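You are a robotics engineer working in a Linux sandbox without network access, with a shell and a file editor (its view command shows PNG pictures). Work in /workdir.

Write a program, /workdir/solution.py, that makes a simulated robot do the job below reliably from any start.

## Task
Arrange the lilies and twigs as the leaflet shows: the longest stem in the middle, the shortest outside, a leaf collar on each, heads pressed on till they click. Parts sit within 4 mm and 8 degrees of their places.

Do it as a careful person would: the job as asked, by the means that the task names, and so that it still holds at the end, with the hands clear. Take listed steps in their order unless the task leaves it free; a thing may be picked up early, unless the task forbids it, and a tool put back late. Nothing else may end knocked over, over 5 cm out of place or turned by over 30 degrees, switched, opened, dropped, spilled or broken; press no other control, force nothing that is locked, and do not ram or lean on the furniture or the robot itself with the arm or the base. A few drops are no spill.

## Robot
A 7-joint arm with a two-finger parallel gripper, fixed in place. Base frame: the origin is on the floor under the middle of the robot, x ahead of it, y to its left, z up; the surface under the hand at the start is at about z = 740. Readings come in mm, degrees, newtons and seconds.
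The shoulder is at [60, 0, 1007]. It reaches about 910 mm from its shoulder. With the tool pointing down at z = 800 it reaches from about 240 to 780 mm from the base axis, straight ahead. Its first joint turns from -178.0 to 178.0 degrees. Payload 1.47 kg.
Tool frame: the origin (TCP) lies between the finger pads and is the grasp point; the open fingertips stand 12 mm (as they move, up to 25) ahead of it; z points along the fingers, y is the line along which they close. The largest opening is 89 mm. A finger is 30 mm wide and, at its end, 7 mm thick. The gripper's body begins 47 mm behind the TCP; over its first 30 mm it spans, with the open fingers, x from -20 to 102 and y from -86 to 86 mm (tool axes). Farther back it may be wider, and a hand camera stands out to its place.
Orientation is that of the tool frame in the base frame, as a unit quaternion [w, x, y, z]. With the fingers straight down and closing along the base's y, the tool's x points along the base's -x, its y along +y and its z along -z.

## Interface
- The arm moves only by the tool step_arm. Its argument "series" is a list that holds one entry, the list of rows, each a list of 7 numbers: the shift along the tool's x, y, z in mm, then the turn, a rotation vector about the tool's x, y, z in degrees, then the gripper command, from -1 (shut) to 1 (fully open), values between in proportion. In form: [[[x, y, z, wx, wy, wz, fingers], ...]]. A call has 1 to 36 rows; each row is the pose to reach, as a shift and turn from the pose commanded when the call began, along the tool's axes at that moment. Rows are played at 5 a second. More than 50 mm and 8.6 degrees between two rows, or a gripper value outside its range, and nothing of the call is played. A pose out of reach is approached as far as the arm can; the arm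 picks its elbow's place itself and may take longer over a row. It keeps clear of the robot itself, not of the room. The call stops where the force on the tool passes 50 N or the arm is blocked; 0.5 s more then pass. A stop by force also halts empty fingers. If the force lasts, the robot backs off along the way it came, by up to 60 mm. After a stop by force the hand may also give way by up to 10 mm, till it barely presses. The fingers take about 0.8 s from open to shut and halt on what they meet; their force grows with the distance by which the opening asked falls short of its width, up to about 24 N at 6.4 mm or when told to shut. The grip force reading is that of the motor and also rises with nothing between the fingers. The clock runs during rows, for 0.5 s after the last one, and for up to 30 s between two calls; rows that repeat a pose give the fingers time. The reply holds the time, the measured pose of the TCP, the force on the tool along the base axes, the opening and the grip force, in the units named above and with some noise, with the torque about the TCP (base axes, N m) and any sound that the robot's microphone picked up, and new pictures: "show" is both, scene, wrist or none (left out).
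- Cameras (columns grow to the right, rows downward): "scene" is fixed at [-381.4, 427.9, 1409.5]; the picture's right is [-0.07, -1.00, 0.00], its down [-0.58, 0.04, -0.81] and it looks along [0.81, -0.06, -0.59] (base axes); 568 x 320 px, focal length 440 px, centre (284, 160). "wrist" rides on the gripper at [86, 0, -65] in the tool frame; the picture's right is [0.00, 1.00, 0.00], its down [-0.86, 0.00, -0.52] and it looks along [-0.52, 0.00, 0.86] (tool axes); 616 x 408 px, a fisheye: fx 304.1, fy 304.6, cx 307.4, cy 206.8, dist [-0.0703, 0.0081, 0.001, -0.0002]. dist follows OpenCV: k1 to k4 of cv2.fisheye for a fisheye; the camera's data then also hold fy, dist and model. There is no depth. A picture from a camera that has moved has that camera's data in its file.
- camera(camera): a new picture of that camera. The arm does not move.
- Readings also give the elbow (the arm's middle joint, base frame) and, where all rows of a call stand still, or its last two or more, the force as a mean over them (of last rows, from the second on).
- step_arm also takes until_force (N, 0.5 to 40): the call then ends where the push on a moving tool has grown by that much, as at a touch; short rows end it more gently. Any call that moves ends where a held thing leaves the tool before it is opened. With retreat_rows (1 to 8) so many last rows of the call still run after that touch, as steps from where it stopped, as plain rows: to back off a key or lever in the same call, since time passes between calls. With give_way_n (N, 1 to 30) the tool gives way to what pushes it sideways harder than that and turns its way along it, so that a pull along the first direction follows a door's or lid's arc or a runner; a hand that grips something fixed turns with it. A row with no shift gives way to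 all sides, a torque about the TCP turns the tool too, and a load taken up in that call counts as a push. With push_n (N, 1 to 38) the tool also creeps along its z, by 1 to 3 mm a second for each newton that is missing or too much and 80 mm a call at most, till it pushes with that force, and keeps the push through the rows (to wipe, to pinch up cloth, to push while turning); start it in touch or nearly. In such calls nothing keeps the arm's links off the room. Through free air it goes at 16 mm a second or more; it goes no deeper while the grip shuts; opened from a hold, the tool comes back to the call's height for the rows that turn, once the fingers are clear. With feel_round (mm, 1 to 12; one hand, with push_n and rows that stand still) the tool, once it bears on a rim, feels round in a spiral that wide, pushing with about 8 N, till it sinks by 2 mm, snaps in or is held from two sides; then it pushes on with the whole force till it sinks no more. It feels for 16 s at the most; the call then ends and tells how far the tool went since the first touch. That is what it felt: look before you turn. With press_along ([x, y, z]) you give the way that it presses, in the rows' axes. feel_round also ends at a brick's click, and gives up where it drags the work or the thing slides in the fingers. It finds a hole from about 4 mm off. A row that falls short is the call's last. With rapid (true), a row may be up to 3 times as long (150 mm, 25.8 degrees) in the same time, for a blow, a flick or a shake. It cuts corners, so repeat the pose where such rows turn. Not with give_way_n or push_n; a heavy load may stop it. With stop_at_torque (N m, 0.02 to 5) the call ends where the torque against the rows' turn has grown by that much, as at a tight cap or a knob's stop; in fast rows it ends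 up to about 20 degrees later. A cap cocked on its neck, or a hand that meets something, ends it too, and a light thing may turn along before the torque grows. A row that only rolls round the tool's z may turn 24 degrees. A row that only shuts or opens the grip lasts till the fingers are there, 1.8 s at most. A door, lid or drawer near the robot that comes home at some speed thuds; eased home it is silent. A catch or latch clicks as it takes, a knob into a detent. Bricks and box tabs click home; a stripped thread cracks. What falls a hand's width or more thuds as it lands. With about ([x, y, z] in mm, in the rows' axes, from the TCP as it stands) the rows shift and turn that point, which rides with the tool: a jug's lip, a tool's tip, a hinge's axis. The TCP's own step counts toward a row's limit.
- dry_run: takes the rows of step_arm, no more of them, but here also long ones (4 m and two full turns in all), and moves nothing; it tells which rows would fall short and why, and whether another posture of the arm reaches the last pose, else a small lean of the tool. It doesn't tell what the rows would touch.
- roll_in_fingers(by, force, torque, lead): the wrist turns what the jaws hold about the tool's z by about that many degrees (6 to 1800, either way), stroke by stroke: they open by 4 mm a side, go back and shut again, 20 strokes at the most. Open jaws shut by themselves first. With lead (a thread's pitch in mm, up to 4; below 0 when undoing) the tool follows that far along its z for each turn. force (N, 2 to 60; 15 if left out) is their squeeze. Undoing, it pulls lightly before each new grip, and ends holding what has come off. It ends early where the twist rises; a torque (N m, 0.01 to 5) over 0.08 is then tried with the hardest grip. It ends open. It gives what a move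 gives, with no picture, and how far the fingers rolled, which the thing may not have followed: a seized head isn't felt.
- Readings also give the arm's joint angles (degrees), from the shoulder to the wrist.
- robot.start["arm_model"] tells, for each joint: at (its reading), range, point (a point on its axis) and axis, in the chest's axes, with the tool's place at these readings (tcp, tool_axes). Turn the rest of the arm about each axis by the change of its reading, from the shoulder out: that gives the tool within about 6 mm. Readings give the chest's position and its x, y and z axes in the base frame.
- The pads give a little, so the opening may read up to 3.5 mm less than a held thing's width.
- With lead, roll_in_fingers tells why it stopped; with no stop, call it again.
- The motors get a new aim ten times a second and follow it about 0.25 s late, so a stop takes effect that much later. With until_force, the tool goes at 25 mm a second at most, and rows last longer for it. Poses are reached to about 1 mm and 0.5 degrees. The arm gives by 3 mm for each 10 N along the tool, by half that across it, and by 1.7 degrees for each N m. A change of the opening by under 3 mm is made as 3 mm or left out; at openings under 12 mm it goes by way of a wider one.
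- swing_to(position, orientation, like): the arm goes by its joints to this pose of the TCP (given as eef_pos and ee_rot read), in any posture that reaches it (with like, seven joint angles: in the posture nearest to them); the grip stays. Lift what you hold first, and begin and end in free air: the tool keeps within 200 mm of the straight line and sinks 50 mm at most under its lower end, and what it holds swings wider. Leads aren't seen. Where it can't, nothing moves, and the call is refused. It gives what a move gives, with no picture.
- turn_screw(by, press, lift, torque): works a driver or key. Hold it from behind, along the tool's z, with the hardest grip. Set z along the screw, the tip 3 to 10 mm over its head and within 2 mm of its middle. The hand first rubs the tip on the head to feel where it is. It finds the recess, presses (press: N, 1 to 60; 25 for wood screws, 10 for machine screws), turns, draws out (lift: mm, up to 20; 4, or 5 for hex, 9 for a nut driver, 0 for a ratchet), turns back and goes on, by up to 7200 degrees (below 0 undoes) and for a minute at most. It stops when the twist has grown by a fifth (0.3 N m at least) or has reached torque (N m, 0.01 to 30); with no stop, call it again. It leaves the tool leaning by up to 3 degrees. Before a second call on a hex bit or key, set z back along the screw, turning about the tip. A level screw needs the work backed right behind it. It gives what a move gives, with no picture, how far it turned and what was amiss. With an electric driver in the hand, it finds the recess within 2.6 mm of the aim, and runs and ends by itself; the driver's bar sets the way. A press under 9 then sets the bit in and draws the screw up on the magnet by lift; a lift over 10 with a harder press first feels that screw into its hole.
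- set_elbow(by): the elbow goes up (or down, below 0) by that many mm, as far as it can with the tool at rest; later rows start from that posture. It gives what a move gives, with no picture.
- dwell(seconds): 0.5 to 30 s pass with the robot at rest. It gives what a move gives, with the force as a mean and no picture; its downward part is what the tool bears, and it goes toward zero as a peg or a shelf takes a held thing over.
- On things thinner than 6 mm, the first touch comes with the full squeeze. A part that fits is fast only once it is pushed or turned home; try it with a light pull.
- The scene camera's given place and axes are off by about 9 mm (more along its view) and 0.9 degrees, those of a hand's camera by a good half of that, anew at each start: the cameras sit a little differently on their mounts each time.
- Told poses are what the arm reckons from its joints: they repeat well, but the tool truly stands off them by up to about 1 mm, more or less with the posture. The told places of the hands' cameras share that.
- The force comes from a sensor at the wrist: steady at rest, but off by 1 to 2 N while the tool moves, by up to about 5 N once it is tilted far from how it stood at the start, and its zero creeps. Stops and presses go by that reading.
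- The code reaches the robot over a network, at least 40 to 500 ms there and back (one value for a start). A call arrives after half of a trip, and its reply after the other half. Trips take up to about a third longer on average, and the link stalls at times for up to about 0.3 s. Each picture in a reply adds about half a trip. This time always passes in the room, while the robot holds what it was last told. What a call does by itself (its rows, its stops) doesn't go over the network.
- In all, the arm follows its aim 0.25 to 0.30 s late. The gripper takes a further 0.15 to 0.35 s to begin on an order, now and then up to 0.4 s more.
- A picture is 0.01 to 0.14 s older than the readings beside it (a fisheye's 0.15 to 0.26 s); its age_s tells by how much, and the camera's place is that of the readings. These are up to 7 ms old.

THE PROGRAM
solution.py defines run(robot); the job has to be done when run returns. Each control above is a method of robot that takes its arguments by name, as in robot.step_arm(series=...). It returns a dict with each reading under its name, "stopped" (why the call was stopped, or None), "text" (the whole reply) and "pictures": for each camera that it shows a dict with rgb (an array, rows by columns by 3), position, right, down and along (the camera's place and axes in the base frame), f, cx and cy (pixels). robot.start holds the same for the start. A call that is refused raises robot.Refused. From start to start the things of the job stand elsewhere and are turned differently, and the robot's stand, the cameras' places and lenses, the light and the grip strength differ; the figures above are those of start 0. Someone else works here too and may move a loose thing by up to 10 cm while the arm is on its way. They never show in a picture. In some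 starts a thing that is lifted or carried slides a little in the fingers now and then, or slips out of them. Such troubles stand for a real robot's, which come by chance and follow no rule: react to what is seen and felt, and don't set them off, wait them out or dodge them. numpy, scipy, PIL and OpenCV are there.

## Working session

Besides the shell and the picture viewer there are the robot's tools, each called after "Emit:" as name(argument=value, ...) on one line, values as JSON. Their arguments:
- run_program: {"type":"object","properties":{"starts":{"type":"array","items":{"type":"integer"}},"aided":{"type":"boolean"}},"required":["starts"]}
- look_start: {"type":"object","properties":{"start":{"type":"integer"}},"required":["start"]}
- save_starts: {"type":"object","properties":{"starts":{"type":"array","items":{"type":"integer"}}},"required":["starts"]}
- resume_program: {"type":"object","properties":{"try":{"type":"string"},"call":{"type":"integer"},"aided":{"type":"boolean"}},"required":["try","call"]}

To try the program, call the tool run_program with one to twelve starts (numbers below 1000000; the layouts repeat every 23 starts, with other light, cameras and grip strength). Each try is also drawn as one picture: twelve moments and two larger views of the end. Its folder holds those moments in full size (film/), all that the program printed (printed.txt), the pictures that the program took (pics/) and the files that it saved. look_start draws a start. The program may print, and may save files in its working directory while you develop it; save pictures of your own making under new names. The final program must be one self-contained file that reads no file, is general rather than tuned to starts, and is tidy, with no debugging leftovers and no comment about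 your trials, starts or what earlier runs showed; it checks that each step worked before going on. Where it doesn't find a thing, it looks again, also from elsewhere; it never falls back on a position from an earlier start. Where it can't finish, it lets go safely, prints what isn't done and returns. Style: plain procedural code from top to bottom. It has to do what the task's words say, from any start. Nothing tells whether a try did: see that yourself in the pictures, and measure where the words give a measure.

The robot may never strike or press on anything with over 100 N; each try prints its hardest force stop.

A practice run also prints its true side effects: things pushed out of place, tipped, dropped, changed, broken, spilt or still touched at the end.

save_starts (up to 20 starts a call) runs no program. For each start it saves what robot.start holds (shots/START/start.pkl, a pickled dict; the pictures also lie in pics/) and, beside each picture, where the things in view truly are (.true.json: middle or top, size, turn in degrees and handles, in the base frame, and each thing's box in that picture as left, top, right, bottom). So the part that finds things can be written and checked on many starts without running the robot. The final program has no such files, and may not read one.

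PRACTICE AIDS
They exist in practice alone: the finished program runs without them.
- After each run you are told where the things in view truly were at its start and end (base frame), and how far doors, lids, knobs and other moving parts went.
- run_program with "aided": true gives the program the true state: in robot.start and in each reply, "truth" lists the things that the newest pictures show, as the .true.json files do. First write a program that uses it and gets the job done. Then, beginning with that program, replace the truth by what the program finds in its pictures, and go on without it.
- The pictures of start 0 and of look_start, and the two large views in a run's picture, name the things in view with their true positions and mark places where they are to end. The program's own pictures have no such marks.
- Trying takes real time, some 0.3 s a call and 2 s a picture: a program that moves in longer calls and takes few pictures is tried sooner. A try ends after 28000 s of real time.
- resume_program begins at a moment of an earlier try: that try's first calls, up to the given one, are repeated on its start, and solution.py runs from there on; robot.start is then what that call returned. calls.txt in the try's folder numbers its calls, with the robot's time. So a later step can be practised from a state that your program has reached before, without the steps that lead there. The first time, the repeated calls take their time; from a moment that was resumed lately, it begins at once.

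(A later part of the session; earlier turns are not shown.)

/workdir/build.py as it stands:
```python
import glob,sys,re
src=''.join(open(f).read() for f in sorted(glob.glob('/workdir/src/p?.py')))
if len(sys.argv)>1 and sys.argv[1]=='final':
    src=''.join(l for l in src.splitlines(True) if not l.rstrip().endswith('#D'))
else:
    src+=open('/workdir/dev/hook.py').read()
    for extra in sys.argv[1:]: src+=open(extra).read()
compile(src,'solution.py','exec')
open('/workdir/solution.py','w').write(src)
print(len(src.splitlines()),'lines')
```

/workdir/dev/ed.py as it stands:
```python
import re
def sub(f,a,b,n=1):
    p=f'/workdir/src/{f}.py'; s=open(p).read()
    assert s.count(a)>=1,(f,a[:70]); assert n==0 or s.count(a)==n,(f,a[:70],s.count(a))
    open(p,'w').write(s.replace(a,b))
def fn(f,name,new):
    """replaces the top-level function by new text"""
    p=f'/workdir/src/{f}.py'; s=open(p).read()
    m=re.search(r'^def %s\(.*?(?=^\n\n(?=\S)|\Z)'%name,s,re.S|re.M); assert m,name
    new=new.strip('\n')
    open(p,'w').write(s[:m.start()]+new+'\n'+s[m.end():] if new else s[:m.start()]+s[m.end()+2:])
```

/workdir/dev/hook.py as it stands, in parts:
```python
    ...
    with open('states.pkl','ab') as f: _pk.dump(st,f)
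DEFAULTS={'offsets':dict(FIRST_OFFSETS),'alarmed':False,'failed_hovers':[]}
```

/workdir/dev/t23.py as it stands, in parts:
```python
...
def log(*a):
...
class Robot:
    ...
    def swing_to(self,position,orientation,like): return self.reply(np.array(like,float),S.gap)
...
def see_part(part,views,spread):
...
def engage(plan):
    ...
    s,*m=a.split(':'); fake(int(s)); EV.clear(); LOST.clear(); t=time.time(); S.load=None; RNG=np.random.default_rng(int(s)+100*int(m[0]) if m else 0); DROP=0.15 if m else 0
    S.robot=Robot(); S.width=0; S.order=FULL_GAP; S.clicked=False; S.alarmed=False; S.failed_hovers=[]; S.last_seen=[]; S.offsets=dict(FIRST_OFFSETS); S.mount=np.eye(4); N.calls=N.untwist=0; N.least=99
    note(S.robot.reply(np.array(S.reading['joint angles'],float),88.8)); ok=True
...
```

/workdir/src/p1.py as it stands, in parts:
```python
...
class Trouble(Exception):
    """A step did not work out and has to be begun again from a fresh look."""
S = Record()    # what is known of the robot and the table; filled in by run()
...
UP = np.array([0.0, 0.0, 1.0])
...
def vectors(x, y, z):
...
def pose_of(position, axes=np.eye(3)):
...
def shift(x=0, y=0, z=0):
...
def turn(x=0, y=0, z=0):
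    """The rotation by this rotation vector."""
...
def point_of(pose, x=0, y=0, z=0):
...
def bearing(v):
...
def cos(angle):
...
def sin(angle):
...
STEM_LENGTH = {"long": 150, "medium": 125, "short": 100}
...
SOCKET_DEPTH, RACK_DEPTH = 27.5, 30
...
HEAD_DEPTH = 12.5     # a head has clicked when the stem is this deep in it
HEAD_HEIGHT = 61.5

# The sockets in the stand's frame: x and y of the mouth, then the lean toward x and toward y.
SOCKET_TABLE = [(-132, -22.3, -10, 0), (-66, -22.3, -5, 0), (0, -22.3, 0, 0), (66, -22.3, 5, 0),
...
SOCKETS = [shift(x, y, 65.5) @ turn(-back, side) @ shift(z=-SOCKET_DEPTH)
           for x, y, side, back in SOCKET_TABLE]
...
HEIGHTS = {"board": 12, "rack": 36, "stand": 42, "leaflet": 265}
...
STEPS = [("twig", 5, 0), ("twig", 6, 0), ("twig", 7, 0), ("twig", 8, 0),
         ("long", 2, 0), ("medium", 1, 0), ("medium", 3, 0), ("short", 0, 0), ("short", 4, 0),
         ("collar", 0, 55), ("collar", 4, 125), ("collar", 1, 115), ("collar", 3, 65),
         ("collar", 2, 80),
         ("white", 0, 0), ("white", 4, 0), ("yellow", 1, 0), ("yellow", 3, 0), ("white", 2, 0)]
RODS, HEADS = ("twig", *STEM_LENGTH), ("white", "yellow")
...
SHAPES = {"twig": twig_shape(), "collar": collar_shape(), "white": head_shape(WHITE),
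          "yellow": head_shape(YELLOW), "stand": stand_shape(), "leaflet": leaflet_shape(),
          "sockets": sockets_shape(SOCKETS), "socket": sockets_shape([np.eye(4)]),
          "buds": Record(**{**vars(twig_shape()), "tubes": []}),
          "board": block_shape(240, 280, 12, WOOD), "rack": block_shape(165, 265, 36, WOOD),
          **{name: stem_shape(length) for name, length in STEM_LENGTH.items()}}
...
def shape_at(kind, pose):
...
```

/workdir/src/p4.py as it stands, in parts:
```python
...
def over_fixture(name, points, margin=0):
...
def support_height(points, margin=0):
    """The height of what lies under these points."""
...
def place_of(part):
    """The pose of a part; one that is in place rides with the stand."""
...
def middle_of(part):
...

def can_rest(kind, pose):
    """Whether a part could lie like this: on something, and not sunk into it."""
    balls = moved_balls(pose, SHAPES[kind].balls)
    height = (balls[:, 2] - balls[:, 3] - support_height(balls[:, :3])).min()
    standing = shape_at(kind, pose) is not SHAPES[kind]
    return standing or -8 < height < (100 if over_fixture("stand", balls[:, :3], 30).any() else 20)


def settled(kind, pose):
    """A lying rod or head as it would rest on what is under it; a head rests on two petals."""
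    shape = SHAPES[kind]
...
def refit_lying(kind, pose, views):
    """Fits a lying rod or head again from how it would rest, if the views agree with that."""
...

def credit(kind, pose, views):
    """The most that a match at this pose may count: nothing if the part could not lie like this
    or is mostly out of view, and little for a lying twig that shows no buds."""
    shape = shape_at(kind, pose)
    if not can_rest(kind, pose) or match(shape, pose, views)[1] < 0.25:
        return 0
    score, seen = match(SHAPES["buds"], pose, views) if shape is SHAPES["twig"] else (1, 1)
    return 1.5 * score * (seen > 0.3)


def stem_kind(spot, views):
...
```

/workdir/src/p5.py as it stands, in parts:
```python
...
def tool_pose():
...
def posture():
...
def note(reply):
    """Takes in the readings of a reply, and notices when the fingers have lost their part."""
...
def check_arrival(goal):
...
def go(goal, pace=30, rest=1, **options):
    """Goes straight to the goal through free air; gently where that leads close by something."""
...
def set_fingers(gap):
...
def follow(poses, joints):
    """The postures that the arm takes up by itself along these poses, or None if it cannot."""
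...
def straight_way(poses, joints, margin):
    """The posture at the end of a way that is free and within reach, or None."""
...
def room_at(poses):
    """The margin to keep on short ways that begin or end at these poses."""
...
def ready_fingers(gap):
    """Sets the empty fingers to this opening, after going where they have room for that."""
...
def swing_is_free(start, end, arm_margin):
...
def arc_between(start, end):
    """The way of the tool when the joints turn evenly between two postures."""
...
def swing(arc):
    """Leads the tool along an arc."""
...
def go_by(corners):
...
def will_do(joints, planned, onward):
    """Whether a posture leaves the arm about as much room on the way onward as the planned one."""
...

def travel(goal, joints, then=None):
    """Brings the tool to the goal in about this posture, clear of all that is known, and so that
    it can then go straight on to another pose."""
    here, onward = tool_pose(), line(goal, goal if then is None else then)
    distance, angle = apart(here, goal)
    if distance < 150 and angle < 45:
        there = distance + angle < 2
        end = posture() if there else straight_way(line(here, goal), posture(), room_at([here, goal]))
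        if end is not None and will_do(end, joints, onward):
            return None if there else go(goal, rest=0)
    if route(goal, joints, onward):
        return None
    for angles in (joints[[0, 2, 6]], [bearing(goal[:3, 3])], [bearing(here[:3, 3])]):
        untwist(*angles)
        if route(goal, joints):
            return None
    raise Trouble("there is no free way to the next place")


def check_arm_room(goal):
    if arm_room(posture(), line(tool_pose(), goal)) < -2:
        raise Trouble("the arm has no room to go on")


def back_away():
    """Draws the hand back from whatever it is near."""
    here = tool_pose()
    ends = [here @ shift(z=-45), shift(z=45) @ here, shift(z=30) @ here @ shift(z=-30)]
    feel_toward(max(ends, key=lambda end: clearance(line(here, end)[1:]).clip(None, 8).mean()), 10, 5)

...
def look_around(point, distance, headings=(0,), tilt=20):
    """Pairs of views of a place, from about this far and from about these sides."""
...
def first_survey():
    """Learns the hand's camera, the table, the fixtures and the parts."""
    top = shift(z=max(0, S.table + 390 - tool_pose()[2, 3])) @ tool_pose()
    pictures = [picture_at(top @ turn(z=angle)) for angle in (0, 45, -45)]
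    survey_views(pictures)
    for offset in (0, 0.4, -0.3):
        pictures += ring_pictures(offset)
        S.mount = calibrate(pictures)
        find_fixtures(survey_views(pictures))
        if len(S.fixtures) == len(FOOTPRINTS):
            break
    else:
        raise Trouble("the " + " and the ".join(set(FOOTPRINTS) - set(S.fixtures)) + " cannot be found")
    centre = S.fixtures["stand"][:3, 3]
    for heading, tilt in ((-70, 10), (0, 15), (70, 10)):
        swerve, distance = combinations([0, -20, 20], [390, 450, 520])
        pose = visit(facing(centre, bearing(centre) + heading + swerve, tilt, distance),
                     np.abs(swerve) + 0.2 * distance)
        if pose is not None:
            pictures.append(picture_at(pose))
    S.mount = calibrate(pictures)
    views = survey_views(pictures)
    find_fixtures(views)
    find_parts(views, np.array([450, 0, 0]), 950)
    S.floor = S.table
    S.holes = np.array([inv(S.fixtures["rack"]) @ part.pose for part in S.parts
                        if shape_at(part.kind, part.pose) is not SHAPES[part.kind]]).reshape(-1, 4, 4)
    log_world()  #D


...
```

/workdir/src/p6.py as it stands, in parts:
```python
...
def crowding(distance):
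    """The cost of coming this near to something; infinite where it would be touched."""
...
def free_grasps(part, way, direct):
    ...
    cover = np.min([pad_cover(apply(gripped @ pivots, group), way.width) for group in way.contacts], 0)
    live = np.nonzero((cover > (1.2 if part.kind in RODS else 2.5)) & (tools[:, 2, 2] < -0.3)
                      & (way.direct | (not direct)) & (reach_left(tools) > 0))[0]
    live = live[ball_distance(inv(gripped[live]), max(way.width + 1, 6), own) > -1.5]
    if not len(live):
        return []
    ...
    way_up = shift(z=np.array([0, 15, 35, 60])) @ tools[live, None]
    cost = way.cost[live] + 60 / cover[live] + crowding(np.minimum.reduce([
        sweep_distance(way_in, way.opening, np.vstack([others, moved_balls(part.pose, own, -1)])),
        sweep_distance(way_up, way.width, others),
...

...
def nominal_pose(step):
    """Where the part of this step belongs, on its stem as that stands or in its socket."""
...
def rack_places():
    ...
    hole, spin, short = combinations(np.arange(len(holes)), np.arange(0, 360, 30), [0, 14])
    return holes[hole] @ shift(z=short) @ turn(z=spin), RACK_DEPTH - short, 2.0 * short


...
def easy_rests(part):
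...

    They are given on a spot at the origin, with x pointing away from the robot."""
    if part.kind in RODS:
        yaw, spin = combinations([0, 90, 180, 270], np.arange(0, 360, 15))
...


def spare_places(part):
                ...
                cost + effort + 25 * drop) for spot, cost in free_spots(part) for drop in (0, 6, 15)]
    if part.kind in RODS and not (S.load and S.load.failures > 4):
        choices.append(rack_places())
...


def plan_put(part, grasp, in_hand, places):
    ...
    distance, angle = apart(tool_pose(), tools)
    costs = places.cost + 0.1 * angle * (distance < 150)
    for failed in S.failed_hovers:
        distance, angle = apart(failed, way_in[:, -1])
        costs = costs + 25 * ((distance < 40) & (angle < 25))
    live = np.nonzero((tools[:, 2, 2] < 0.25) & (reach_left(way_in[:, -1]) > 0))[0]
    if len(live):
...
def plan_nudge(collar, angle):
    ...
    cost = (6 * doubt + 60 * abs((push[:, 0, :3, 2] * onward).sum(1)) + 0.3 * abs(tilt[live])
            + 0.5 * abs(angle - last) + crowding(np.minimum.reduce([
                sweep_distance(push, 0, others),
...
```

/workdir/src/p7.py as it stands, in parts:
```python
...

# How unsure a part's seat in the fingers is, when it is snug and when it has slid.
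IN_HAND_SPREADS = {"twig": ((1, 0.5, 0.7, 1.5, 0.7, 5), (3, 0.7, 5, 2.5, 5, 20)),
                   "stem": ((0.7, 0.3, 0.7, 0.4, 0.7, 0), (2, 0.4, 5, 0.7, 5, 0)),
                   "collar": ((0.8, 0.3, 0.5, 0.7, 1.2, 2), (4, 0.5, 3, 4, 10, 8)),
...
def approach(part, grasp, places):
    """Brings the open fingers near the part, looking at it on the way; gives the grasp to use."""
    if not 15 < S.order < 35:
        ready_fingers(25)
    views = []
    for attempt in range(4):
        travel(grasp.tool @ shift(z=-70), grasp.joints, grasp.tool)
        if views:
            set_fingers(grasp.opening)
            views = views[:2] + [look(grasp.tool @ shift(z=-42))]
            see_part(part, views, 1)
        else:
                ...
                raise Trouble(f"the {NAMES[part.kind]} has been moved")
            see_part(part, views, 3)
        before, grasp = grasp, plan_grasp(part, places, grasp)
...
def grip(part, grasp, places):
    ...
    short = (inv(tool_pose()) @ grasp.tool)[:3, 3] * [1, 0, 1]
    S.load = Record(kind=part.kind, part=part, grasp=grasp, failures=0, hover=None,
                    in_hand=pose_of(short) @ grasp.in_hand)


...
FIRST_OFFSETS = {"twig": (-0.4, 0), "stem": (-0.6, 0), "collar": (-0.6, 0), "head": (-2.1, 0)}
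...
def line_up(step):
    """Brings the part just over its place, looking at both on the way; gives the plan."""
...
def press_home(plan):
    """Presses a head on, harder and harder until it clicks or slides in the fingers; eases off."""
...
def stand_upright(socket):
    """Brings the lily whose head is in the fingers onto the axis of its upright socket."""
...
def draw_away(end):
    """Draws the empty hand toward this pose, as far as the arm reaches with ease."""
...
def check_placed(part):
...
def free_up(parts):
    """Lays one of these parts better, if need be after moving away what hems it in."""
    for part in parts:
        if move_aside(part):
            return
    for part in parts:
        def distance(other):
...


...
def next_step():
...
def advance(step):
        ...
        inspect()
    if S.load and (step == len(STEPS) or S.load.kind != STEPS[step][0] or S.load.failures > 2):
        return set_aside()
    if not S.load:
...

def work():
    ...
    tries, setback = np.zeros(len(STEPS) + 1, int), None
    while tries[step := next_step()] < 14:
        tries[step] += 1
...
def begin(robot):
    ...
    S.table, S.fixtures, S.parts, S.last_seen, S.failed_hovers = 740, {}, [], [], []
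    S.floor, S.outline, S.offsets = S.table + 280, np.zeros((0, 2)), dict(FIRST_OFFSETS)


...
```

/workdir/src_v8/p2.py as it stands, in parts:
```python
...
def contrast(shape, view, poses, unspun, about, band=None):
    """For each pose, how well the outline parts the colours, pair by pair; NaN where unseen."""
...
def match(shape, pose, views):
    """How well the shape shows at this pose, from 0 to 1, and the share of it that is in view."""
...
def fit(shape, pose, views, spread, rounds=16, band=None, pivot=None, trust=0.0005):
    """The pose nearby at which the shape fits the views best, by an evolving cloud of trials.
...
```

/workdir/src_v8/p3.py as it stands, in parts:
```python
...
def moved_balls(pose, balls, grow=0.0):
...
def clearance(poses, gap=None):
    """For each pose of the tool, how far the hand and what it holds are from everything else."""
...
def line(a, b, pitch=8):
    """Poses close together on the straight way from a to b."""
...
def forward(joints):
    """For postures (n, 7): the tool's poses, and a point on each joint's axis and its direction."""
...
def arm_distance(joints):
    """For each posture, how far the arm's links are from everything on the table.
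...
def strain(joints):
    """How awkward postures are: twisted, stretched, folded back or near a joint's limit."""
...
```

```bash
cd /workdir && for f in runs/02[1-9]_start*/log.txt runs/03*_start*/log.txt; do grep -B3 "slipped out" $f | grep -v "^  call" | awk -v f=${f:5:11} '/slipped/{print f, substr($0,13,14), "<-", substr(p,1,50)} {p=$0}'; done; grep -h "^engage" runs/02[5-9]_start*/log.txt runs/03*_start*/log.txt | grep "of 27.5" | sed -E 's/.*\] (True|False) height (\S+) .*/\1 \2/' | awk '{printf "%s %d\n",$1,($2>8)?99:$2+($2<0?-0.5:0.5)}' | sort | uniq -c | tr '\n' ';'
```

```text
021_start25 yellow head sl <- gap 56.1 56 [-0.6 -0.9  0.3  0.  -0.1  0.3]
023_start26 short stem sli <- gap 6.0 6 [ 0.4 -0.   0.3 -0.   0.1 -0. ]
025_start41 leaf collar sl <- gap 83.5 83.5 [-0.4 -0.2 -0.  -0.1 -0.   0.1]
026_start71 yellow head sl <- gap 56.0 56 [-0.1 -0.5  0.  -0.2  0.1 -0. ]
028_start46 white head sli <-   fit load white #43 p19 d [-1.5 -1.1 -0.6 -1.5  1
028_start46 white head sli <- gap 56.1 56 [-1.   0.8 -0.2 -0.2 -0.1  0.1]
028_start50 leaf collar sl <- gap 14.4 14 [-0.  -0.4 -0.3  0.3  0.   0. ]
028_start50 leaf collar sl <-   fit placed2 long #899 p237 d [-0.1 -0.1  0.  -0.
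029_start54 twig slipped o <- gap 5.6 6 [ 0.5 -0.1 -0.2  0.3  0.2  0.3]
029_start55 leaf collar sl <- gap 14.4 14 [ 0.5 -0.3 -0.  -0.1 -0.2 -0.1]
029_start57 yellow head sl <- gap 56.1 56 [ 0.3 -0.2  0.4 -0.1  0.1  0.1]
031_start73 twig slipped o <-   fit load twig #307 p113 d [ 0.2 -0.7  0.3  0.4  
      4 False -1;     32 False 0;     75 False 1;      5 False 2;      1 False 5;     81 False 99;     79 True -1;     15 True -2;     60 True 0;     13 True 1;
```

```bash
cd /workdir && awk '/^world/{p=1} p' runs/031_start73/log.txt | grep "found twig True" | awk '{printf "%s %s %s | ", $4,$5,$(NF-3)=="["?$(NF-4):$0; }' | sed 's/  found twig True//g; s/  */ /g' | grep -oE "\[[0-9. ]+\] 0\.[0-9]+" | awk '$NF>0.28' | tr '\n' ';'; echo; for f in runs/031*/log.txt runs/029*/log.txt; do awk '/^world/{exit} /found (twig|long|medium|short) True/' $f | grep -oE "\] 0\.[0-9]+" | cut -c3- | sort | tr '\n' ' '; echo; done
```

```text
[442.6 190.8 811. ] 0.60;[446.3 188. 811. ] 0.44;[443.6 188.5 811. ] 0.49;[446.5 193.5 811. ] 0.41;[432.5 241.6 811. ] 0.63;[435.5 217.6 811. ] 0.33;[437.3 218.9 811. ] 0.54;[449.3 191.9 811. ] 0.48;[435.7 233.4 811. ] 0.47;[444.7 195.7 811. ] 0.36;[394.8 351.3 811. ] 0.31;[364.8 297.3 811. ] 0.33;[418.6 196.8 811. ] 0.30;[388.6 229.8 811. ] 0.69;
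0.68 0.70 0.71 0.72 0.74 0.75 0.76 0.77 0.78 
0.65 0.70 0.71 0.73 0.80 0.82 0.82 0.82 0.82 
0.61 0.62 0.64 0.64 0.66 0.67 0.69 0.72 0.74 
0.54 0.56 0.58 0.59 0.62 0.66 0.69 0.71 0.73 
0.62 0.63 0.67 0.69 0.75 0.75 0.76 0.76 0.77 
0.67 0.69 0.69 0.71 0.78 0.79 0.79 0.81 0.82 
0.60 0.65 0.68 0.69 0.69 0.71 0.71 0.73 0.75 
0.63 0.72 0.73 0.75 0.79 0.81 0.81 0.82 0.82 
0.58 0.60 0.66 0.66 0.73 0.77 0.78 0.78 0.80 
0.67 0.71 0.71 0.73 0.73 0.73 0.74 0.76 0.77 
0.61 0.62 0.65 0.66 0.66 0.67 0.72 0.73 0.74 
0.72 0.73 0.74 0.75 0.79 0.79 0.79 0.80 0.82 
```

```bash
cd /workdir && cat > /tmp/e3.py <<'EOF'
exec(open('/workdir/dev/ed.py').read())
# ---- p4
fn('p4','refit','''
def twig_guesses(pose, views):
    """The likeliest poses of a twig that lies along the line of this pose.

    It looks much the same when it is shifted by a bud or two, or turned end for end."""
    shape, offsets, guesses = SHAPES["twig"], np.arange(-60, 61, 2), []
    for flip in (0, 180):
        poses = (pose @ shift(z=shape.middle + offsets) @ turn(x=flip)
                 @ turn(z=np.arange(0, 360, 20))[:, None] @ shift(z=-shape.middle))
        scores = np.array([sum(np.nansum(contrast(shape, view, row, row, row[30]) - 0.25, 1)
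                               for view in views) for row in poses])
        for _ in range(2):
            spin, k = np.unravel_index(scores.argmax(), scores.shape)
            guesses.append(poses[spin, k])
            scores[:, abs(offsets - offsets[k]) < 10] = -np.inf
    return guesses


def refit(kind, pose, views, spread=3.0, lean=6.0):
    """The pose of a part that is roughly known, and how well it matches there."""
    shape, slide, lying, rough = shape_at(kind, pose), 1, abs(pose[2, 2]) < 0.4, spread > 1.5
    if shape is not SHAPES[kind] and over_fixture("rack", pose[None, :3, 3])[0]:
        x, y, _ = point_of(pose, z=shape.middle + 15)
        pose = shift(x, y, S.table + HEIGHTS["rack"] - RACK_DEPTH) @ turn(z=bearing(pose[:3, 0]))
        slide, lean = 0, 0.6
    elif kind in RODS:
        lean /= 3
    if rough:
        spin = 0 if kind in RODS else 12
        pose = fit(shape, pose, views, (spread, spread, spread * slide, lean, lean, spin), 7, band=3)
        spread, lean = 1.5, lean / 2 if slide else lean
    spreads = (spread, spread, spread * slide, lean, lean, 0 if kind in STEM_LENGTH else 8)
    guesses, results = [pose], []
    if kind == "twig" and lying and rough:
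        guesses = twig_guesses(pose, views)
    elif kind == "twig" and not lying:
        guesses = [max(pose @ turn(z=np.arange(0, 360, 15)), key=lambda p: match(shape, p, views)[0])]
    for pose in guesses:
        pose = fit(shape, pose, views, spreads, 12, trust=0.0005 if slide else 0.003)
        if lying and kind != "collar":
            pose = refit_lying(kind, pose, views)
        results.append((pose, match(shape, pose, views)[0]))
    return max(results, key=lambda result: result[1])
''')
fn('p4','credit','''
def credit(kind, pose, views):
    """The most that a match at this pose may count: nothing if the part could not lie like this
    or is mostly out of view, and little for a lying twig that shows no buds."""
    shape = shape_at(kind, pose)
    if not can_rest(kind, pose) or match(shape, pose, views)[1] < 0.25:
        return 0
    score, seen = match(SHAPES["buds"], pose, views) if shape is SHAPES["twig"] else (1, 1)
    return 1.5 * score * (seen > 0.3)
''')
fn('p4','can_rest','''
def can_rest(kind, pose):
    """Whether a part could rest like this: in a hole of the rack, or on something but not in it."""
    if shape_at(kind, pose) is not SHAPES[kind]:
        offsets = (S.fixtures["rack"] @ S.holes - pose)[:, :2, 3]
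        return len(S.holes) < len(SOCKETS) or norm(offsets, axis=1).min() < 9
    balls = moved_balls(pose, SHAPES[kind].balls)
    height = (balls[:, 2] - balls[:, 3] - support_height(balls[:, :3])).min()
    return -8 < height < (100 if over_fixture("stand", balls[:, :3], 30).any() else 20)
''')
# ---- p5
fn('p5','exits','''
def exits_after(back, slants, pose, joints):
    """Ways out into free air that lead this far back along the tool, then up at these slants."""
    margin, corner, ways = room_at([pose]), pose @ shift(z=-back), []
    at_first = min(clearance(pose[None])[0] - 1.5, margin)
    start = straight_way(line(pose, corner), joints, at_first)
    for slant in slants if start is not None else ():
        here, reached = corner, start
        for rise in (0, 40, 90, 150, 220, 300):
            end = pose_of(rise * (UP + slant)) @ corner
            reached = straight_way(line(here, end), reached, margin if back + rise > 50 else at_first)
            if reached is None:
                break
            if (rise or not slant.any()) and clearance(end[None])[0] > 20:
                ways.append((back + rise * (1 + norm(slant)), [corner] * bool(back) + [end], reached))
            here = end
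    return ways


def exits(pose, joints):
    """Ways from a pose out into free air: their lengths, corners and last postures."""
    angle = bearing(-pose[:3, 3]) + np.arange(0, 360, 45)
    slants = np.vstack([np.zeros(3), 0.7 * vectors(cos(angle), sin(angle), 0)])
    return ([way for back in (0, 50) for way in exits_after(back, slants[:2], pose, joints)]
            or [way for back in (0, 50, 110) for way in exits_after(back, slants, pose, joints)])
''')
fn('p5','route','''
def swing_by_joints(end):
    """Turns the joints evenly to this posture, in stages; tells whether the robot would."""
    stages = np.linspace(posture(), end, int(np.abs(end - posture()).max() / 40) + 2)[1:]
    log('untwist', posture(), end)  #D
    for stage, tool in zip(stages, forward(stages)[0]):
        x, y, z, w = Rotation.from_matrix(tool[:3, :3]).as_quat().tolist()
        try:
            note(S.robot.swing_to(position=tool[:3, 3].tolist(), orientation=[w, x, y, z],
                                  like=stage.tolist()))
        except S.robot.Refused:
            log('  refused', posture(), stage, __import__('sys').exc_info()[1])  #D
            return False
        check_arrival(tool)
    return True


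def route(goal, joints, onward):
    """Rises as little as is needed, swings over and comes down at the goal, if there is a way.

    Where the arm would not by itself take up a posture fit for the way onward, it is led to one."""
    ways_out, ways_in = exits(tool_pose(), posture()), exits(goal, joints)
    if not ways_out or not ways_in:
        return False
    margin = min(15, arm_distance(np.array([way[2] for way in ways_out])).max() - 3)
    pairs = sorted(product(ways_out, ways_in), key=lambda pair: pair[0][0] + pair[1][0])
    free = (pair for pair in pairs[:150] if swing_is_free(pair[0][2], pair[1][2], margin))
    for (_, out, start), (_, back, end) in islice(free, 1):
        arc, corners = arc_between(start, end), [*back[::-1], goal]
        postures = follow(np.vstack([arc[::4], *map(line, corners, corners[1:])]), start)
        go_by(out)
        if (postures is not None and arm_distance(postures).min() >= min(margin, 5)
                and np.diff(strain(np.array([joints, postures[-1]]))) < 18
                and will_do(postures[-1], joints, onward)):
            swing(arc)
        elif not swing_by_joints(end):
            return False
        go_by(corners[1:])
        return True
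    return False
''')
fn('p5','untwist','')
fn('p5','travel','''
def travel(goal, joints, then=None):
    """Brings the tool to the goal in about this posture, clear of all that is known, and so that
    it can then go straight on to another pose; if need be by way of a pose high over the table."""
    here, onward = tool_pose(), line(goal, goal if then is None else then)
    distance, angle = apart(here, goal)
    if distance < 150 and angle < 45:
        there = distance + angle < 2
        end = posture() if there else straight_way(line(here, goal), posture(), room_at([here, goal]))
        if end is not None and will_do(end, joints, onward):
            return None if there else go(goal, rest=0)
    if route(goal, joints, onward):
        return None
    hubs = np.array([[joints[0], -14, joints[2], 87, 0, 106, joints[6]],
                     [bearing(goal[:3, 3]), -14, 0, 87, 0, 106, 0],
                     [bearing(here[:3, 3]), -14, 0, 87, 0, 106, 0]])
    for hub, pose in zip(hubs, forward(hubs)[0]) if exits(goal, joints) else ():
        log('hub', hub)  #D
        if route(pose, hub, pose[None]) and route(goal, joints, onward):
            return None
    S.setbacks += [goal, goal]
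    raise Trouble("there is no free way to the next place")


def setback_cost(poses):
    """The cost of these poses of the tool for having led to trouble since the last success."""
    return sum(30 * ((distance < 40) & (angle < 25))
               for distance, angle in (apart(failed, poses) for failed in S.setbacks))
''')
sub('p5','''    S.holes = np.array([inv(S.fixtures["rack"]) @ part.pose for part in S.parts
                        if shape_at(part.kind, part.pose) is not SHAPES[part.kind]]).reshape(-1, 4, 4)''',
'''    S.holes = np.array([inv(S.fixtures["rack"]) @ part.pose for part in S.parts if part.score > 0.5
                        and shape_at(part.kind, part.pose) is not SHAPES[part.kind]]).reshape(-1, 4, 4)''')
# ---- p6
sub('p6','''    costs = places.cost + 0.1 * angle * (distance < 150)
    for failed in S.failed_hovers:
        distance, angle = apart(failed, way_in[:, -1])
        costs = costs + 25 * ((distance < 40) & (angle < 25))
''','''    costs = places.cost + 0.1 * angle * (distance < 150) + setback_cost(way_in[:, -1])
''')
sub('p6','''    cost = way.cost[live] + 60 / cover[live] + crowding(np.minimum.reduce([''',
'''    cost = way.cost[live] + 60 / cover[live] + setback_cost(way_in[:, -1]) + crowding(np.minimum.reduce([''')
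sub('p6','''            + 0.5 * abs(angle - last) + crowding(np.minimum.reduce([''',
'''            + 0.5 * abs(angle - last) + setback_cost(push[:, 0] @ back[-1])
            + crowding(np.minimum.reduce([''')
sub('p6','''    return holes[hole] @ shift(z=short) @ turn(z=spin), RACK_DEPTH - short, 2.0 * short''',
'''    cost = 2.0 * short + 150 * (S.load.failures if S.load else 0)
    return holes[hole] @ shift(z=short) @ turn(z=spin), RACK_DEPTH - short, cost''')
sub('p6','''    if part.kind in RODS and not (S.load and S.load.failures > 4):''','''    if part.kind in RODS:''')
# ---- p7
sub('p7','''# How unsure a part's seat in the fingers is, when it is snug and when it has slid.
IN_HAND_SPREADS = {"twig": ((1, 0.5, 0.7, 1.5, 0.7, 5), (3, 0.7, 5, 2.5, 5, 20)),
                   "stem": ((0.7, 0.3, 0.7, 0.4, 0.7, 0), (2, 0.4, 5, 0.7, 5, 0)),''',
'''# How unsure a part's seat in the fingers is, when it is snug and when it has slid.
IN_HAND_SPREADS = {"twig": ((0.8, 0.5, 0.7, 1.5, 0.5, 5), (1, 0.7, 3, 2, 0.7, 8)),
                   "stem": ((0.7, 0.3, 0.7, 0.4, 0.7, 0), (2, 0.4, 5, 0.7, 3, 0)),''')
sub('p7','''    if not 15 < S.order < 35:
        ready_fingers(25)
    views = []
''','''    if not 15 < S.order < 35:
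        ready_fingers(25)
    views, from_sides = [], []
    if part.kind in RODS and part.pose[2, 2] < 0.7:
        from_sides = look_around(middle_of(part), 280, (-50, 50), tilt=35)
''')
sub('p7','''            see_part(part, views, 1)''','''            see_part(part, from_sides + views, 1)''')
sub('p7','''            see_part(part, views, 3)''','''            see_part(part, from_sides + views, 3)''')
sub('p7','''grasp=grasp, failures=0, hover=None,
''','''grasp=grasp, direct=places.direct, failures=0, hover=None,
''')
sub('p7','S.failed_hovers','S.setbacks',0)
fn('p7','let_go','''
def enter(part, pose, step):
    """Notes where a part has been left: loose at this pose, or in the place of this step."""
    if step is not None:
        spin = bearing((inv(nominal_pose(step)) @ pose)[:3, 0])
        pose = inv(S.fixtures["stand"]) @ nominal_pose(step) @ turn(z=spin)
    part.pose, part.step, part.failures = pose, step, 0
    S.parts.append(part)


def let_go(plan, step=None):
    """Opens the fingers and draws the hand away; gives the part."""
    load, S.load, S.setbacks = S.load, None, []
    enter(load.part, tool_pose() @ load.in_hand, step)
    set_fingers(load.grasp.opening)
    here = tool_pose()
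    draw_away(here @ shift(z=-65) if plan.along_tool else pose_of(65 * plan.way) @ here)
    return load.part
''')
fn('p7','put','''
def follow_slip(load, plan, step):
    """Looks whether a part that slipped just over its place has dropped into it.

    A head that has dropped onto its stem has not clicked, so it counts as loose."""
    S.load = load
    part = let_go(plan, step).part if False else None


def put(step):
    """Puts the part in the fingers in its place and checks it there."""
    kind, socket, _ = STEPS[step]
    plan, load = line_up(step), S.load
    S.clicked = False
    try:
        engage(plan)
        if kind in HEADS:
            press_home(plan)
            if SOCKETS[socket][2, 2] > cos(1):
                stand_upright(socket)
    except Trouble:
        if S.load:
            raise
        S.load = load    # it has slipped, and may well have dropped into its place
    part = let_go(plan, step)
    if kind in HEADS and not S.clicked:
        part.pose = part.pose @ shift(z=UNCLICKED)
    check_placed(part)
    if kind in HEADS and not S.clicked:
        part.pose, part.step = place_of(part), None
''')
fn('p7','follow_slip','')
sub('p7','''    for part in parts:
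        def distance(other):''','''    for part in parts:
        see_part(part, look_around(middle_of(part), 280, (-40, 40), tilt=35), 3)

        def distance(other):''')
sub('p7','''    if S.load and (step == len(STEPS) or S.load.kind != STEPS[step][0] or S.load.failures > 2):
''','''    if S.load and not (S.load.direct and S.load.failures < 3 and step < len(STEPS)
                       and S.load.kind == STEPS[step][0]):
''')
sub('p7','next_step()] < 14:','next_step()] < 25:')
sub('p7','''    S.floor, S.outline, S.offsets = S.table + 280, np.zeros((0, 2)), dict(FIRST_OFFSETS)
''','''    S.floor, S.outline, S.holes = S.table + 280, np.zeros((0, 2)), np.zeros((0, 4, 4))
    S.offsets = dict(FIRST_OFFSETS)
''')
sub('p1','''HEAD_HEIGHT = 61.5
''','''HEAD_HEIGHT = 61.5
UNCLICKED = 5         # a head that has not clicked sits this much higher
''')
EOF
python /tmp/e3.py; sed -i "s/'failed_hovers'/'setbacks'/" dev/hook.py; sed -i 's/S.failed_hovers/S.setbacks/' dev/t23.py; python build.py; python dev/lint.py | grep -v "unused local"; grep -h -A3 "^engage.*of 12.5" runs/031_start9*/log.txt | grep -E "^(engage|press)" | head -24 | cut -c1-90
```

```text
2677 lines
unused ['DEFAULTS', 'log_grasps', 'run', 'stem_shape']
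engage [-2.1  0. ] False height 11.0 of 12.5 [-1.1, 0.6, 0.4]
engage [-3.7  0. ] False height 0.3 of 12.5 [-0.7, 0.2, 0.5]
press True True height -1.5 [-4.1, 2.1, 16.8]
engage [-2.7  0. ] False height 2.1 of 12.5 [-1.0, -0.2, 0.3]
press True False height 0.8 [0.8, -1.1, 12.4]
press True True height -0.2 [1.1, -0.6, 17.4]
engage [-2.7  0. ] False height 1.0 of 12.5 [-1.3, -0.2, 0.9]
press True True height -0.9 [-2.6, 0.7, 14.1]
engage [-2.7  0. ] False height 2.2 of 12.5 [-0.5, -0.3, 1.3]
press True True height 0.1 [0.7, -1.4, 15.7]
engage [-2.7  0. ] False height 13.7 of 12.5 [-0.6, -0.2, 0.7]
engage [-4.3  0. ] False height 13.8 of 12.5 [-0.8, 0.0, 0.9]
engage [-1.1  0. ] False height 13.9 of 12.5 [-0.7, 0.0, 0.7]
engage [-3.5  1.4] False height 13.9 of 12.5 [-0.7, 0.0, 0.6]
engage [-3.5 -1.4] False height 13.8 of 12.5 [-0.5, -0.2, 0.7]
engage [-1.9  1.4] False height 13.9 of 12.5 [-0.6, -0.1, 0.8]
engage [-1.9 -1.4] False height 13.9 of 12.5 [-0.6, -0.3, 0.6]
engage [-5.1  1.4] False height 14.0 of 12.5 [-0.8, -0.1, 0.7]
engage [-5.1 -1.4] False height 13.6 of 12.5 [-0.6, -0.2, 0.7]
engage [-0.3  1.4] False height 13.8 of 12.5 [-0.7, -0.1, 0.9]
engage [-0.3 -1.4] False height 13.7 of 12.5 [-0.6, 0.1, 0.6]
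engage [-5.9  0. ] True height -5.8 of 12.5 [-0.6, 0.2, -0.3]
engage [-2.7  0. ] False height 13.6 of 12.5 [-0.5, 0.6, 0.1]
engage [-4.3  0. ] False height 13.7 of 12.5 [-0.7, 0.8, 0.2]
```

```bash
cd /workdir && python - <<'EOF'
exec(open('/workdir/dev/ed.py').read())
sub('p1','''UNCLICKED = 5         # a head that has not clicked sits this much higher
''','')
sub('p7','''    if kind in HEADS and not S.clicked:
        part.pose = part.pose @ shift(z=UNCLICKED)
''','')
EOF
W=150 ./lg 31 91 18 | grep -v "^engage\|^plan" | tail -22; W=150 ./lg 31 77 13 | head -16; sed -n '354,358p' runs/031_start77/replies.txt | cut -c1-200; grep -c . runs/031_start77/replies.txt; W=150 ./lg 31 77 19
```

```text
 fit stand stand #544 p188 d [0.2 -0.3 0. 0. 0. 0.1] score 0.15 0.15 0.14 0.87 
 fit placed2 long #544 p188 d [0.4 0.8 0. 0.6 -0. 0. ] score 0.89 0.20 ERR [-0.2 -0.2 -0.1] tilt 3/2 yaw -11/-59.0
 fit load white #547 p190 d [0.2 -0.1 0.1 0.2 0.1 -0.2] score 0.49 0.48 ERR [161.7 -57.9 78.4] tilt 3/13 yaw 153/36.0
 fit stand stand #547 p190 d [0.1 -0.3 0. 0. 0. 0. ] score 0.15 0.14 0.14 1.75 
 fit placed2 long #547 p190 d [0.5 1.2 0. 0.4 0. -0. ] score 0.89 0.29 ERR [0.4 0.1 -0.1] tilt 3/2 yaw -11/-59.0
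TROUBLE the white head does not go in 
=== step 18 [('white', 2, 0)] call 583 t 1502 real 1308
 fit load white #589 p192 d [0.4 -0.2 0. 0.3 0.1 -0. ] score 0.48 0.48 ERR [149.7 -100.8 109.1] tilt 3/13 yaw 33/36.0
 fit stand stand #589 p192 d [-0. 0. 0. 0. 0. 0.] score 0.11 0.12 0.12 0.83 
 fit placed2 long #589 p192 d [0.5 0.7 0. 2.3 -1. -0. ] score 0.90 0.15 ERR [-0.8 -0.1 -0.1] tilt 2/3 yaw -11/-60.0
 fit load white #592 p194 d [0.2 -0.2 -0. 0.3 0.3 0. ] score 0.51 0.52 ERR [146.8 -89.3 78.7] tilt 3/13 yaw 33/36.0
 fit stand stand #592 p194 d [-0.3 -1.9 0. 0. 0. -0.2] score 0.16 0.16 1.73 
 fit placed2 long #592 p194 d [1.3 0.3 0. 1.5 -1. 0. ] score 0.89 0.22 ERR [-1.1 -1. -0.1] tilt 2/3 yaw -12/-60.0
 fit load white #594 p196 d [0.1 0. 0. 0.1 0.1 -0.1] score 0.50 0.48 ERR [143.4 -94.1 78.7] tilt 2/13 yaw 33/36.0
 fit stand stand #594 p196 d [-0.4 -0.2 0. 0. 0. -0.1] score 0.15 0.15 1.73 
 fit placed2 long #594 p196 d [0.3 0.6 0. 0.2 0. -0. ] score 0.90 0.21 ERR [-1.2 -0.8 -0.1] tilt 2/3 yaw -12/-60.0
press True False height 1.7 [-0.3, 0.2, 12.2]
 call 604 None ['heard: snap']
press True True height -0.1 [-0.3, 0.3, 16.0]
upright [-0.6 -2.2 0. ]
 fit stand stand #610 p198 d [-0.2 -0.3 0. 0. 0. -0.2] score 0.17 0.17 1.15 
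 fit placed2 white #610 p198 d [1.4 -0.6 -0.7 0.2 0.5 -0.2] score 0.41 0.76 -0.75 -0.11 ERR [137.3 -70. 51.3] tilt 1/13 yaw 33/36.0
=== step 13 [('collar', 2, 80)] call 340 t 980 real 907
plan collar [551. 78.6 748.4] n 0 None
plan collar [551. 78.6 748.4] n 23 (([28.3, 83.5, 75. , 6. , 2. ]), '98+47', ([12.9, 10.5, 3.2, 131.9, -29.2, 33. , -101.6]))
 fit part collar #346 p134 d [-1.5 0.1 0.6 1. 0.9 -0.8] score 0.82 ERR [-0.2 1. 1. ] tilt 93/89 yaw -128/53.0
plan collar [551.4 80. 748.2] n 2 (([28.3, 83.5, 75. , 6. , 2. ]), '101+47', ([13.2, 9.9, 2.8, 133.3, -31.2, 31. , -100.4]))
 fit part collar #349 p135 d [0. 0. 0.1 -0.2 -0.2 0.2] score 0.82 ERR [-0.3 1.1 1.1] tilt 93/89 yaw -128/53.0
plan collar [551.3 80.1 748.2] n 2 (([28.3, 83.5, 75. , 6. , 2. ]), '99+47', ([13.3, 10.1, 2.9, 133. , -30.9, 31.6, -100.5]))
gap 84.0 83.5 [-0.1 0.1 -0.5 -0.1 0.2 -0.1]
TROUBLE the arm did not get where it was sent 
=== step 13 [('collar', 2, 80)] call 356 t 1038 real 943
untwist [141. -22.4 -44.7 85.8 -19.8 110.4 154.3] [59. -14. 13.3 87. 0. 106. 134.5]
 stage [-5.5 0.5 3.6 -0.1 1.6 -0.1 -1.6] None
 stage [1.5 -0.2 -1.3 0.4 -0.3 -0.2 0.2] None
 fit load collar #363 p137 d [0.4 -0.7 -0.3 -1.4 -4.3 -1.7] score 0.81 0.82 ERR [-1.4 -1. 2.5] tilt 5/5 yaw 49/-130.0
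 fit placed2 long #363 p137 d [-0.2 -0.5 0. 0.2 0.3 0. ] score 0.79 0.38 ERR [-1. -0.1 0. ] tilt 0/0 yaw -36/-76.0
 fit load collar #366 p139 d [-0. -0.1 -0.1 -0.2 -1.2 -0. ] score 0.83 0.81 ERR [-0.7 -0.8 2.2] tilt 1/1 yaw 51/-128.0
353 1021.9 [542.1, 87.6, 814.6] [-0.4, 0.4, 0.7] 84.0 27.4 [   4.   14.   10.  131.  -34.   31. -100.] None []
354 1027.5 [541.9, 88.4, 964.9] [-0.3, 0.3, 1.0] 84.0 27.9 [   2.   -2.   13.  123.  -19.   52. -116.] None []
355 1031.9 [350.1, 364.9, 1124.0] [-0.1, 0.1, 0.1] 84.0 27.8 [18. -7. 36. 99. -6. 82. 14.] None []
356 1037.5 [31.7, 372.3, 1264.1] [-0.5, 0.2, 0.4] 84.0 28.3 [118.  -9. -18.  76.  -5. 112. 148.] None []
357 1040.5 [29.9, 371.5, 1296.0] [-0.6, 0.3, 0.2] 84.0 27.9 [162.  -7. -56.  63.  -9. 120. 151.] None []
639
=== step 19 [] call 576 t 1607 real 1364
untwist [116. -39.9 -49.4 84.7 -34. 117.7 -32.6] [25.1 -14. -2.4 87. 0. 106. -65.6]
 stage [-4. 1.3 1.2 0.1 2. -0.8 -2.1] None
 stage [-2.1 0.2 1.3 0.1 0.6 -0.1 -0.6] None
 stage [0.1 -0.1 -0.1 0.1 0.1 -0.1 -0.1] None
 fit placed5 twig #588 p205 d [-0.3 -0. 0. 0.1 0.6 0. ] score 0.65 0.99 ERR [-1. -1.4 0.3] tilt 13/13 yaw -22/-19.0
 fit placed6 twig #588 p205 d [0.3 0.5 0. 0.9 0.3 0. ] score 0.64 1.00 ERR [0.1 -0.6 0.1] tilt 10/10 yaw -36/-39.0
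 fit placed7 twig #588 p205 d [0.1 0.2 0. 0.5 -0.1 0. ] score 0.56 0.76 ERR [-0.5 -0.9 0.1] tilt 10/10 yaw -36/-38.0
 fit placed8 twig #588 p205 d [0.2 0.1 0. 0.8 -0.3 0. ] score 0.65 0.56 ERR [0.1 -1. 0.1] tilt 13/13 yaw -36/-36.0
 fit placed0 collar #588 p205 d [-0.7 -0.2 2.7 0.1 -0.2 -1.3] score 0.87 0.16 2.45 -1.92 ERR [-0.5 -1.7 2.5] tilt 12/13 yaw 93/-87.0
 fit placed4 collar #588 p205 d [-0.3 -1. 0.4 0.5 -0.1 -14.4] score 0.92 0.19 1.82 -14.88 ERR [0. -0.7 1.8] tilt 13/13 yaw -33/147.0
untwist [2.9 -30.7 48.9 86.3 22.7 111. 107.2] [68.7 -14. 11.1 87. 0. 106. 129.8]
 stage [-2. -0.2 1.2 -0.2 0.6 0.3 -0.5] None
 stage [-2.9 -0.1 2. 0. 0.7 -0.1 -0.8] None
 fit placed4 collar #601 p209 d [-0.1 -0.1 -1.3 0.4 0.7 -0.5] score 0.89 0.26 0.54 -15.41 ERR [0.3 -0.7 0.6] tilt 13/13 yaw -33/147.0
 fit placed1 collar #601 p209 d [-0.8 0.1 0.2 0.1 -0.3 -0.7] score 0.92 0.36 1.28 -2.93 ERR [0.5 -0.8 0.7] tilt 7/8 yaw -30/151.0
 fit placed3 collar #601 p209 d [1.3 -0.5 1.3 0.3 0.6 -0.7] score 0.91 0.18 1.90 -0.14 ERR [-0.1 -0.9 1.6] tilt 7/8 yaw 104/104.0
 fit placed2 collar #601 p209 d [1. 2.4 -1.2 -1.4 0.5 -0.2] score 0.91 0.18 0.36 1.73 ERR [0.1 -0.9 0.7] tilt 0/0 yaw 120/-59.0
 fit placed0 white #601 p209 d [0.2 -1.5 1.7 0.8 -0. -3.5] score 0.27 0.67 0.70 5.32 ERR [0.6 -1.7 1.7] tilt 12/13 yaw 40/100.0
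 fit placed0 white #610 p213 d [0.6 -1. 1.1 0.4 0.2 -4.5] score 0.57 0.74 1.82 0.86 ERR [0.3 -1. 1.1] tilt 12/13 yaw 39/100.0
 fit placed4 white #610 p213 d [1.5 -1.1 2.7 0.4 1.1 -26.2] score 0.49 0.39 3.50 -29.82 ERR [-240.8 -192.4 3.1] tilt 13/13 yaw -51/100.0
 fit placed1 yellow #610 p213 d [0.5 -0.2 -0. 0.3 0.3 0.3] score 0.72 0.46 1.00 1.48 
 fit placed3 yellow #610 p213 d [0.7 -1.9 0.1 0.8 0.3 -1.6] score 0.80 0.38 0.53 0.44 
 fit placed2 white #610 p213 d [0.4 -0.9 2. 0.3 0.1 -2.5] score 0.56 0.60 2.24 1.19 ERR [-120.3 -96.7 54.2] tilt 0/13 yaw 160/100.0
=== step 19 [] call 610 t 1710 real 1426
nudge plan 15.4 24 180 44 330 50 225 lag 19.3 doubt 0.1 cost 40+24
 fit stand stand #614 p215 d [0. -1.7 0. 0. 0. 0.2] score 0.21 0.21 2.00 
 fit placed4 collar #614 p215 d [0.7 0. 0.1 0. 1.3 -0.4] score 0.64 0.34 0.63 -15.75 ERR [0.3 -0.4 0.8] tilt 13/13 yaw -33/147.0
nudge plan 15.7 24 180 44 330 50 225 lag 19.0 doubt 0.1 cost 40+24
 fit stand stand #621 p217 d [0.2 0.5 0. 0. 0. -0. ] score 0.22 0.22 2.00 
 fit placed4 collar #621 p217 d [0.1 -0.3 -0.3 0.7 0.5 -3.1] score 0.66 0.45 0.36 -3.04 ERR [0.5 -0.4 0.5] tilt 13/13 yaw -20/159.0
=== step 19 [] call 621 t 1749 real 1456
 fit placed5 twig #627 p221 d [0.6 -0.4 0. 0. 0.4 0. ] score 0.66 0.99 ERR [-1.1 -1.1 -0. ] tilt 14/13 yaw -22/-19.0
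 fit placed6 twig #627 p221 d [0.5 -0.3 0. 0. 0.2 0. ] score 0.64 1.00 ERR [-0.2 -0.3 -0. ] tilt 10/10 yaw -36/-39.0
 fit placed7 twig #627 p221 d [0.7 -0.5 0. -0.2 0.1 -0. ] score 0.65 0.86 ERR [-0.7 -0.7 0. ] tilt 10/10 yaw -36/-38.0
 fit placed8 twig #627 p221 d [0.5 -0.1 0. -0.2 -0.1 -0. ] score 0.66 0.57 ERR [-0.1 -0.4 0.2] tilt 13/13 yaw -36/-36.0
 fit placed0 collar #627 p221 d [-0.3 -1.3 -0.7 0.6 -0.4 0.5] score 0.86 0.17 1.76 -1.41 ERR [-0.4 -1.1 1.7] tilt 12/13 yaw 93/-87.0
 fit placed4 collar #627 p221 d [-0.4 0.8 2.5 -1.2 0.5 -0.2] score 0.80 0.13 2.89 -3.24 ERR [0.2 0.3 3.1] tilt 12/13 yaw -21/159.0
 fit placed1 collar #627 p221 d [1.2 0.1 -0.5 0.1 0.7 0.3] score 0.93 0.35 0.76 -2.68 ERR [0.5 -0.4 0.1] tilt 7/8 yaw -29/151.0
 fit placed3 collar #627 p221 d [-0.4 -0.7 -0.6 0.4 -0.1 0.8] score 0.92 0.24 1.33 0.68 ERR [-0. -0.4 1.1] tilt 6/8 yaw 105/104.0
 fit placed2 collar #627 p221 d [-0.4 -0.3 -0.4 0.1 -0.3 0.3] score 0.92 0.18 -0.01 2.03 ERR [-0.4 -0.4 0.3] tilt 0/0 yaw 121/-59.0
 fit placed0 white #627 p221 d [-0. -1.7 -0.3 0.9 -0.2 0.8] score 0.27 0.68 1.82 0.86 ERR [0.2 -1.6 0.8] tilt 12/13 yaw 40/100.0
 fit placed0 white #635 p225 d [0.5 -1.7 -1.3 0.6 0.3 -0.5] score 0.50 0.77 0.50 0.41 ERR [0.6 -1.2 -0.3] tilt 13/13 yaw 39/100.0
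 fit placed4 white #635 p225 d [0. -1.4 -2.9 0.8 0.2 -0.3] score 0.49 0.39 0.56 29.92 ERR [-242.2 -192.8 -0.1] tilt 13/13 yaw -51/100.0
 fit placed1 yellow #635 p225 d [0.4 -1.1 -0.6 0.6 0.1 0.1] score 0.73 0.46 0.41 1.55 
 fit placed3 yellow #635 p225 d [0.4 0.2 -1. 0.1 -0.1 0.1] score 0.79 0.26 -0.51 0.53 
 fit placed2 white #635 p225 d [-0.5 0.3 -0.1 -0.1 -0.2 0. ] score 0.52 0.65 2.20 1.21 ERR [-120.9 -96.4 54.2] tilt 0/13 yaw 160/100.0
tries [1, 1, 1, 1, 1, 1, 1, 1, 1, 1, 1, 1, 1, 2, 2, 2, 1, 1, 2, 3]
```

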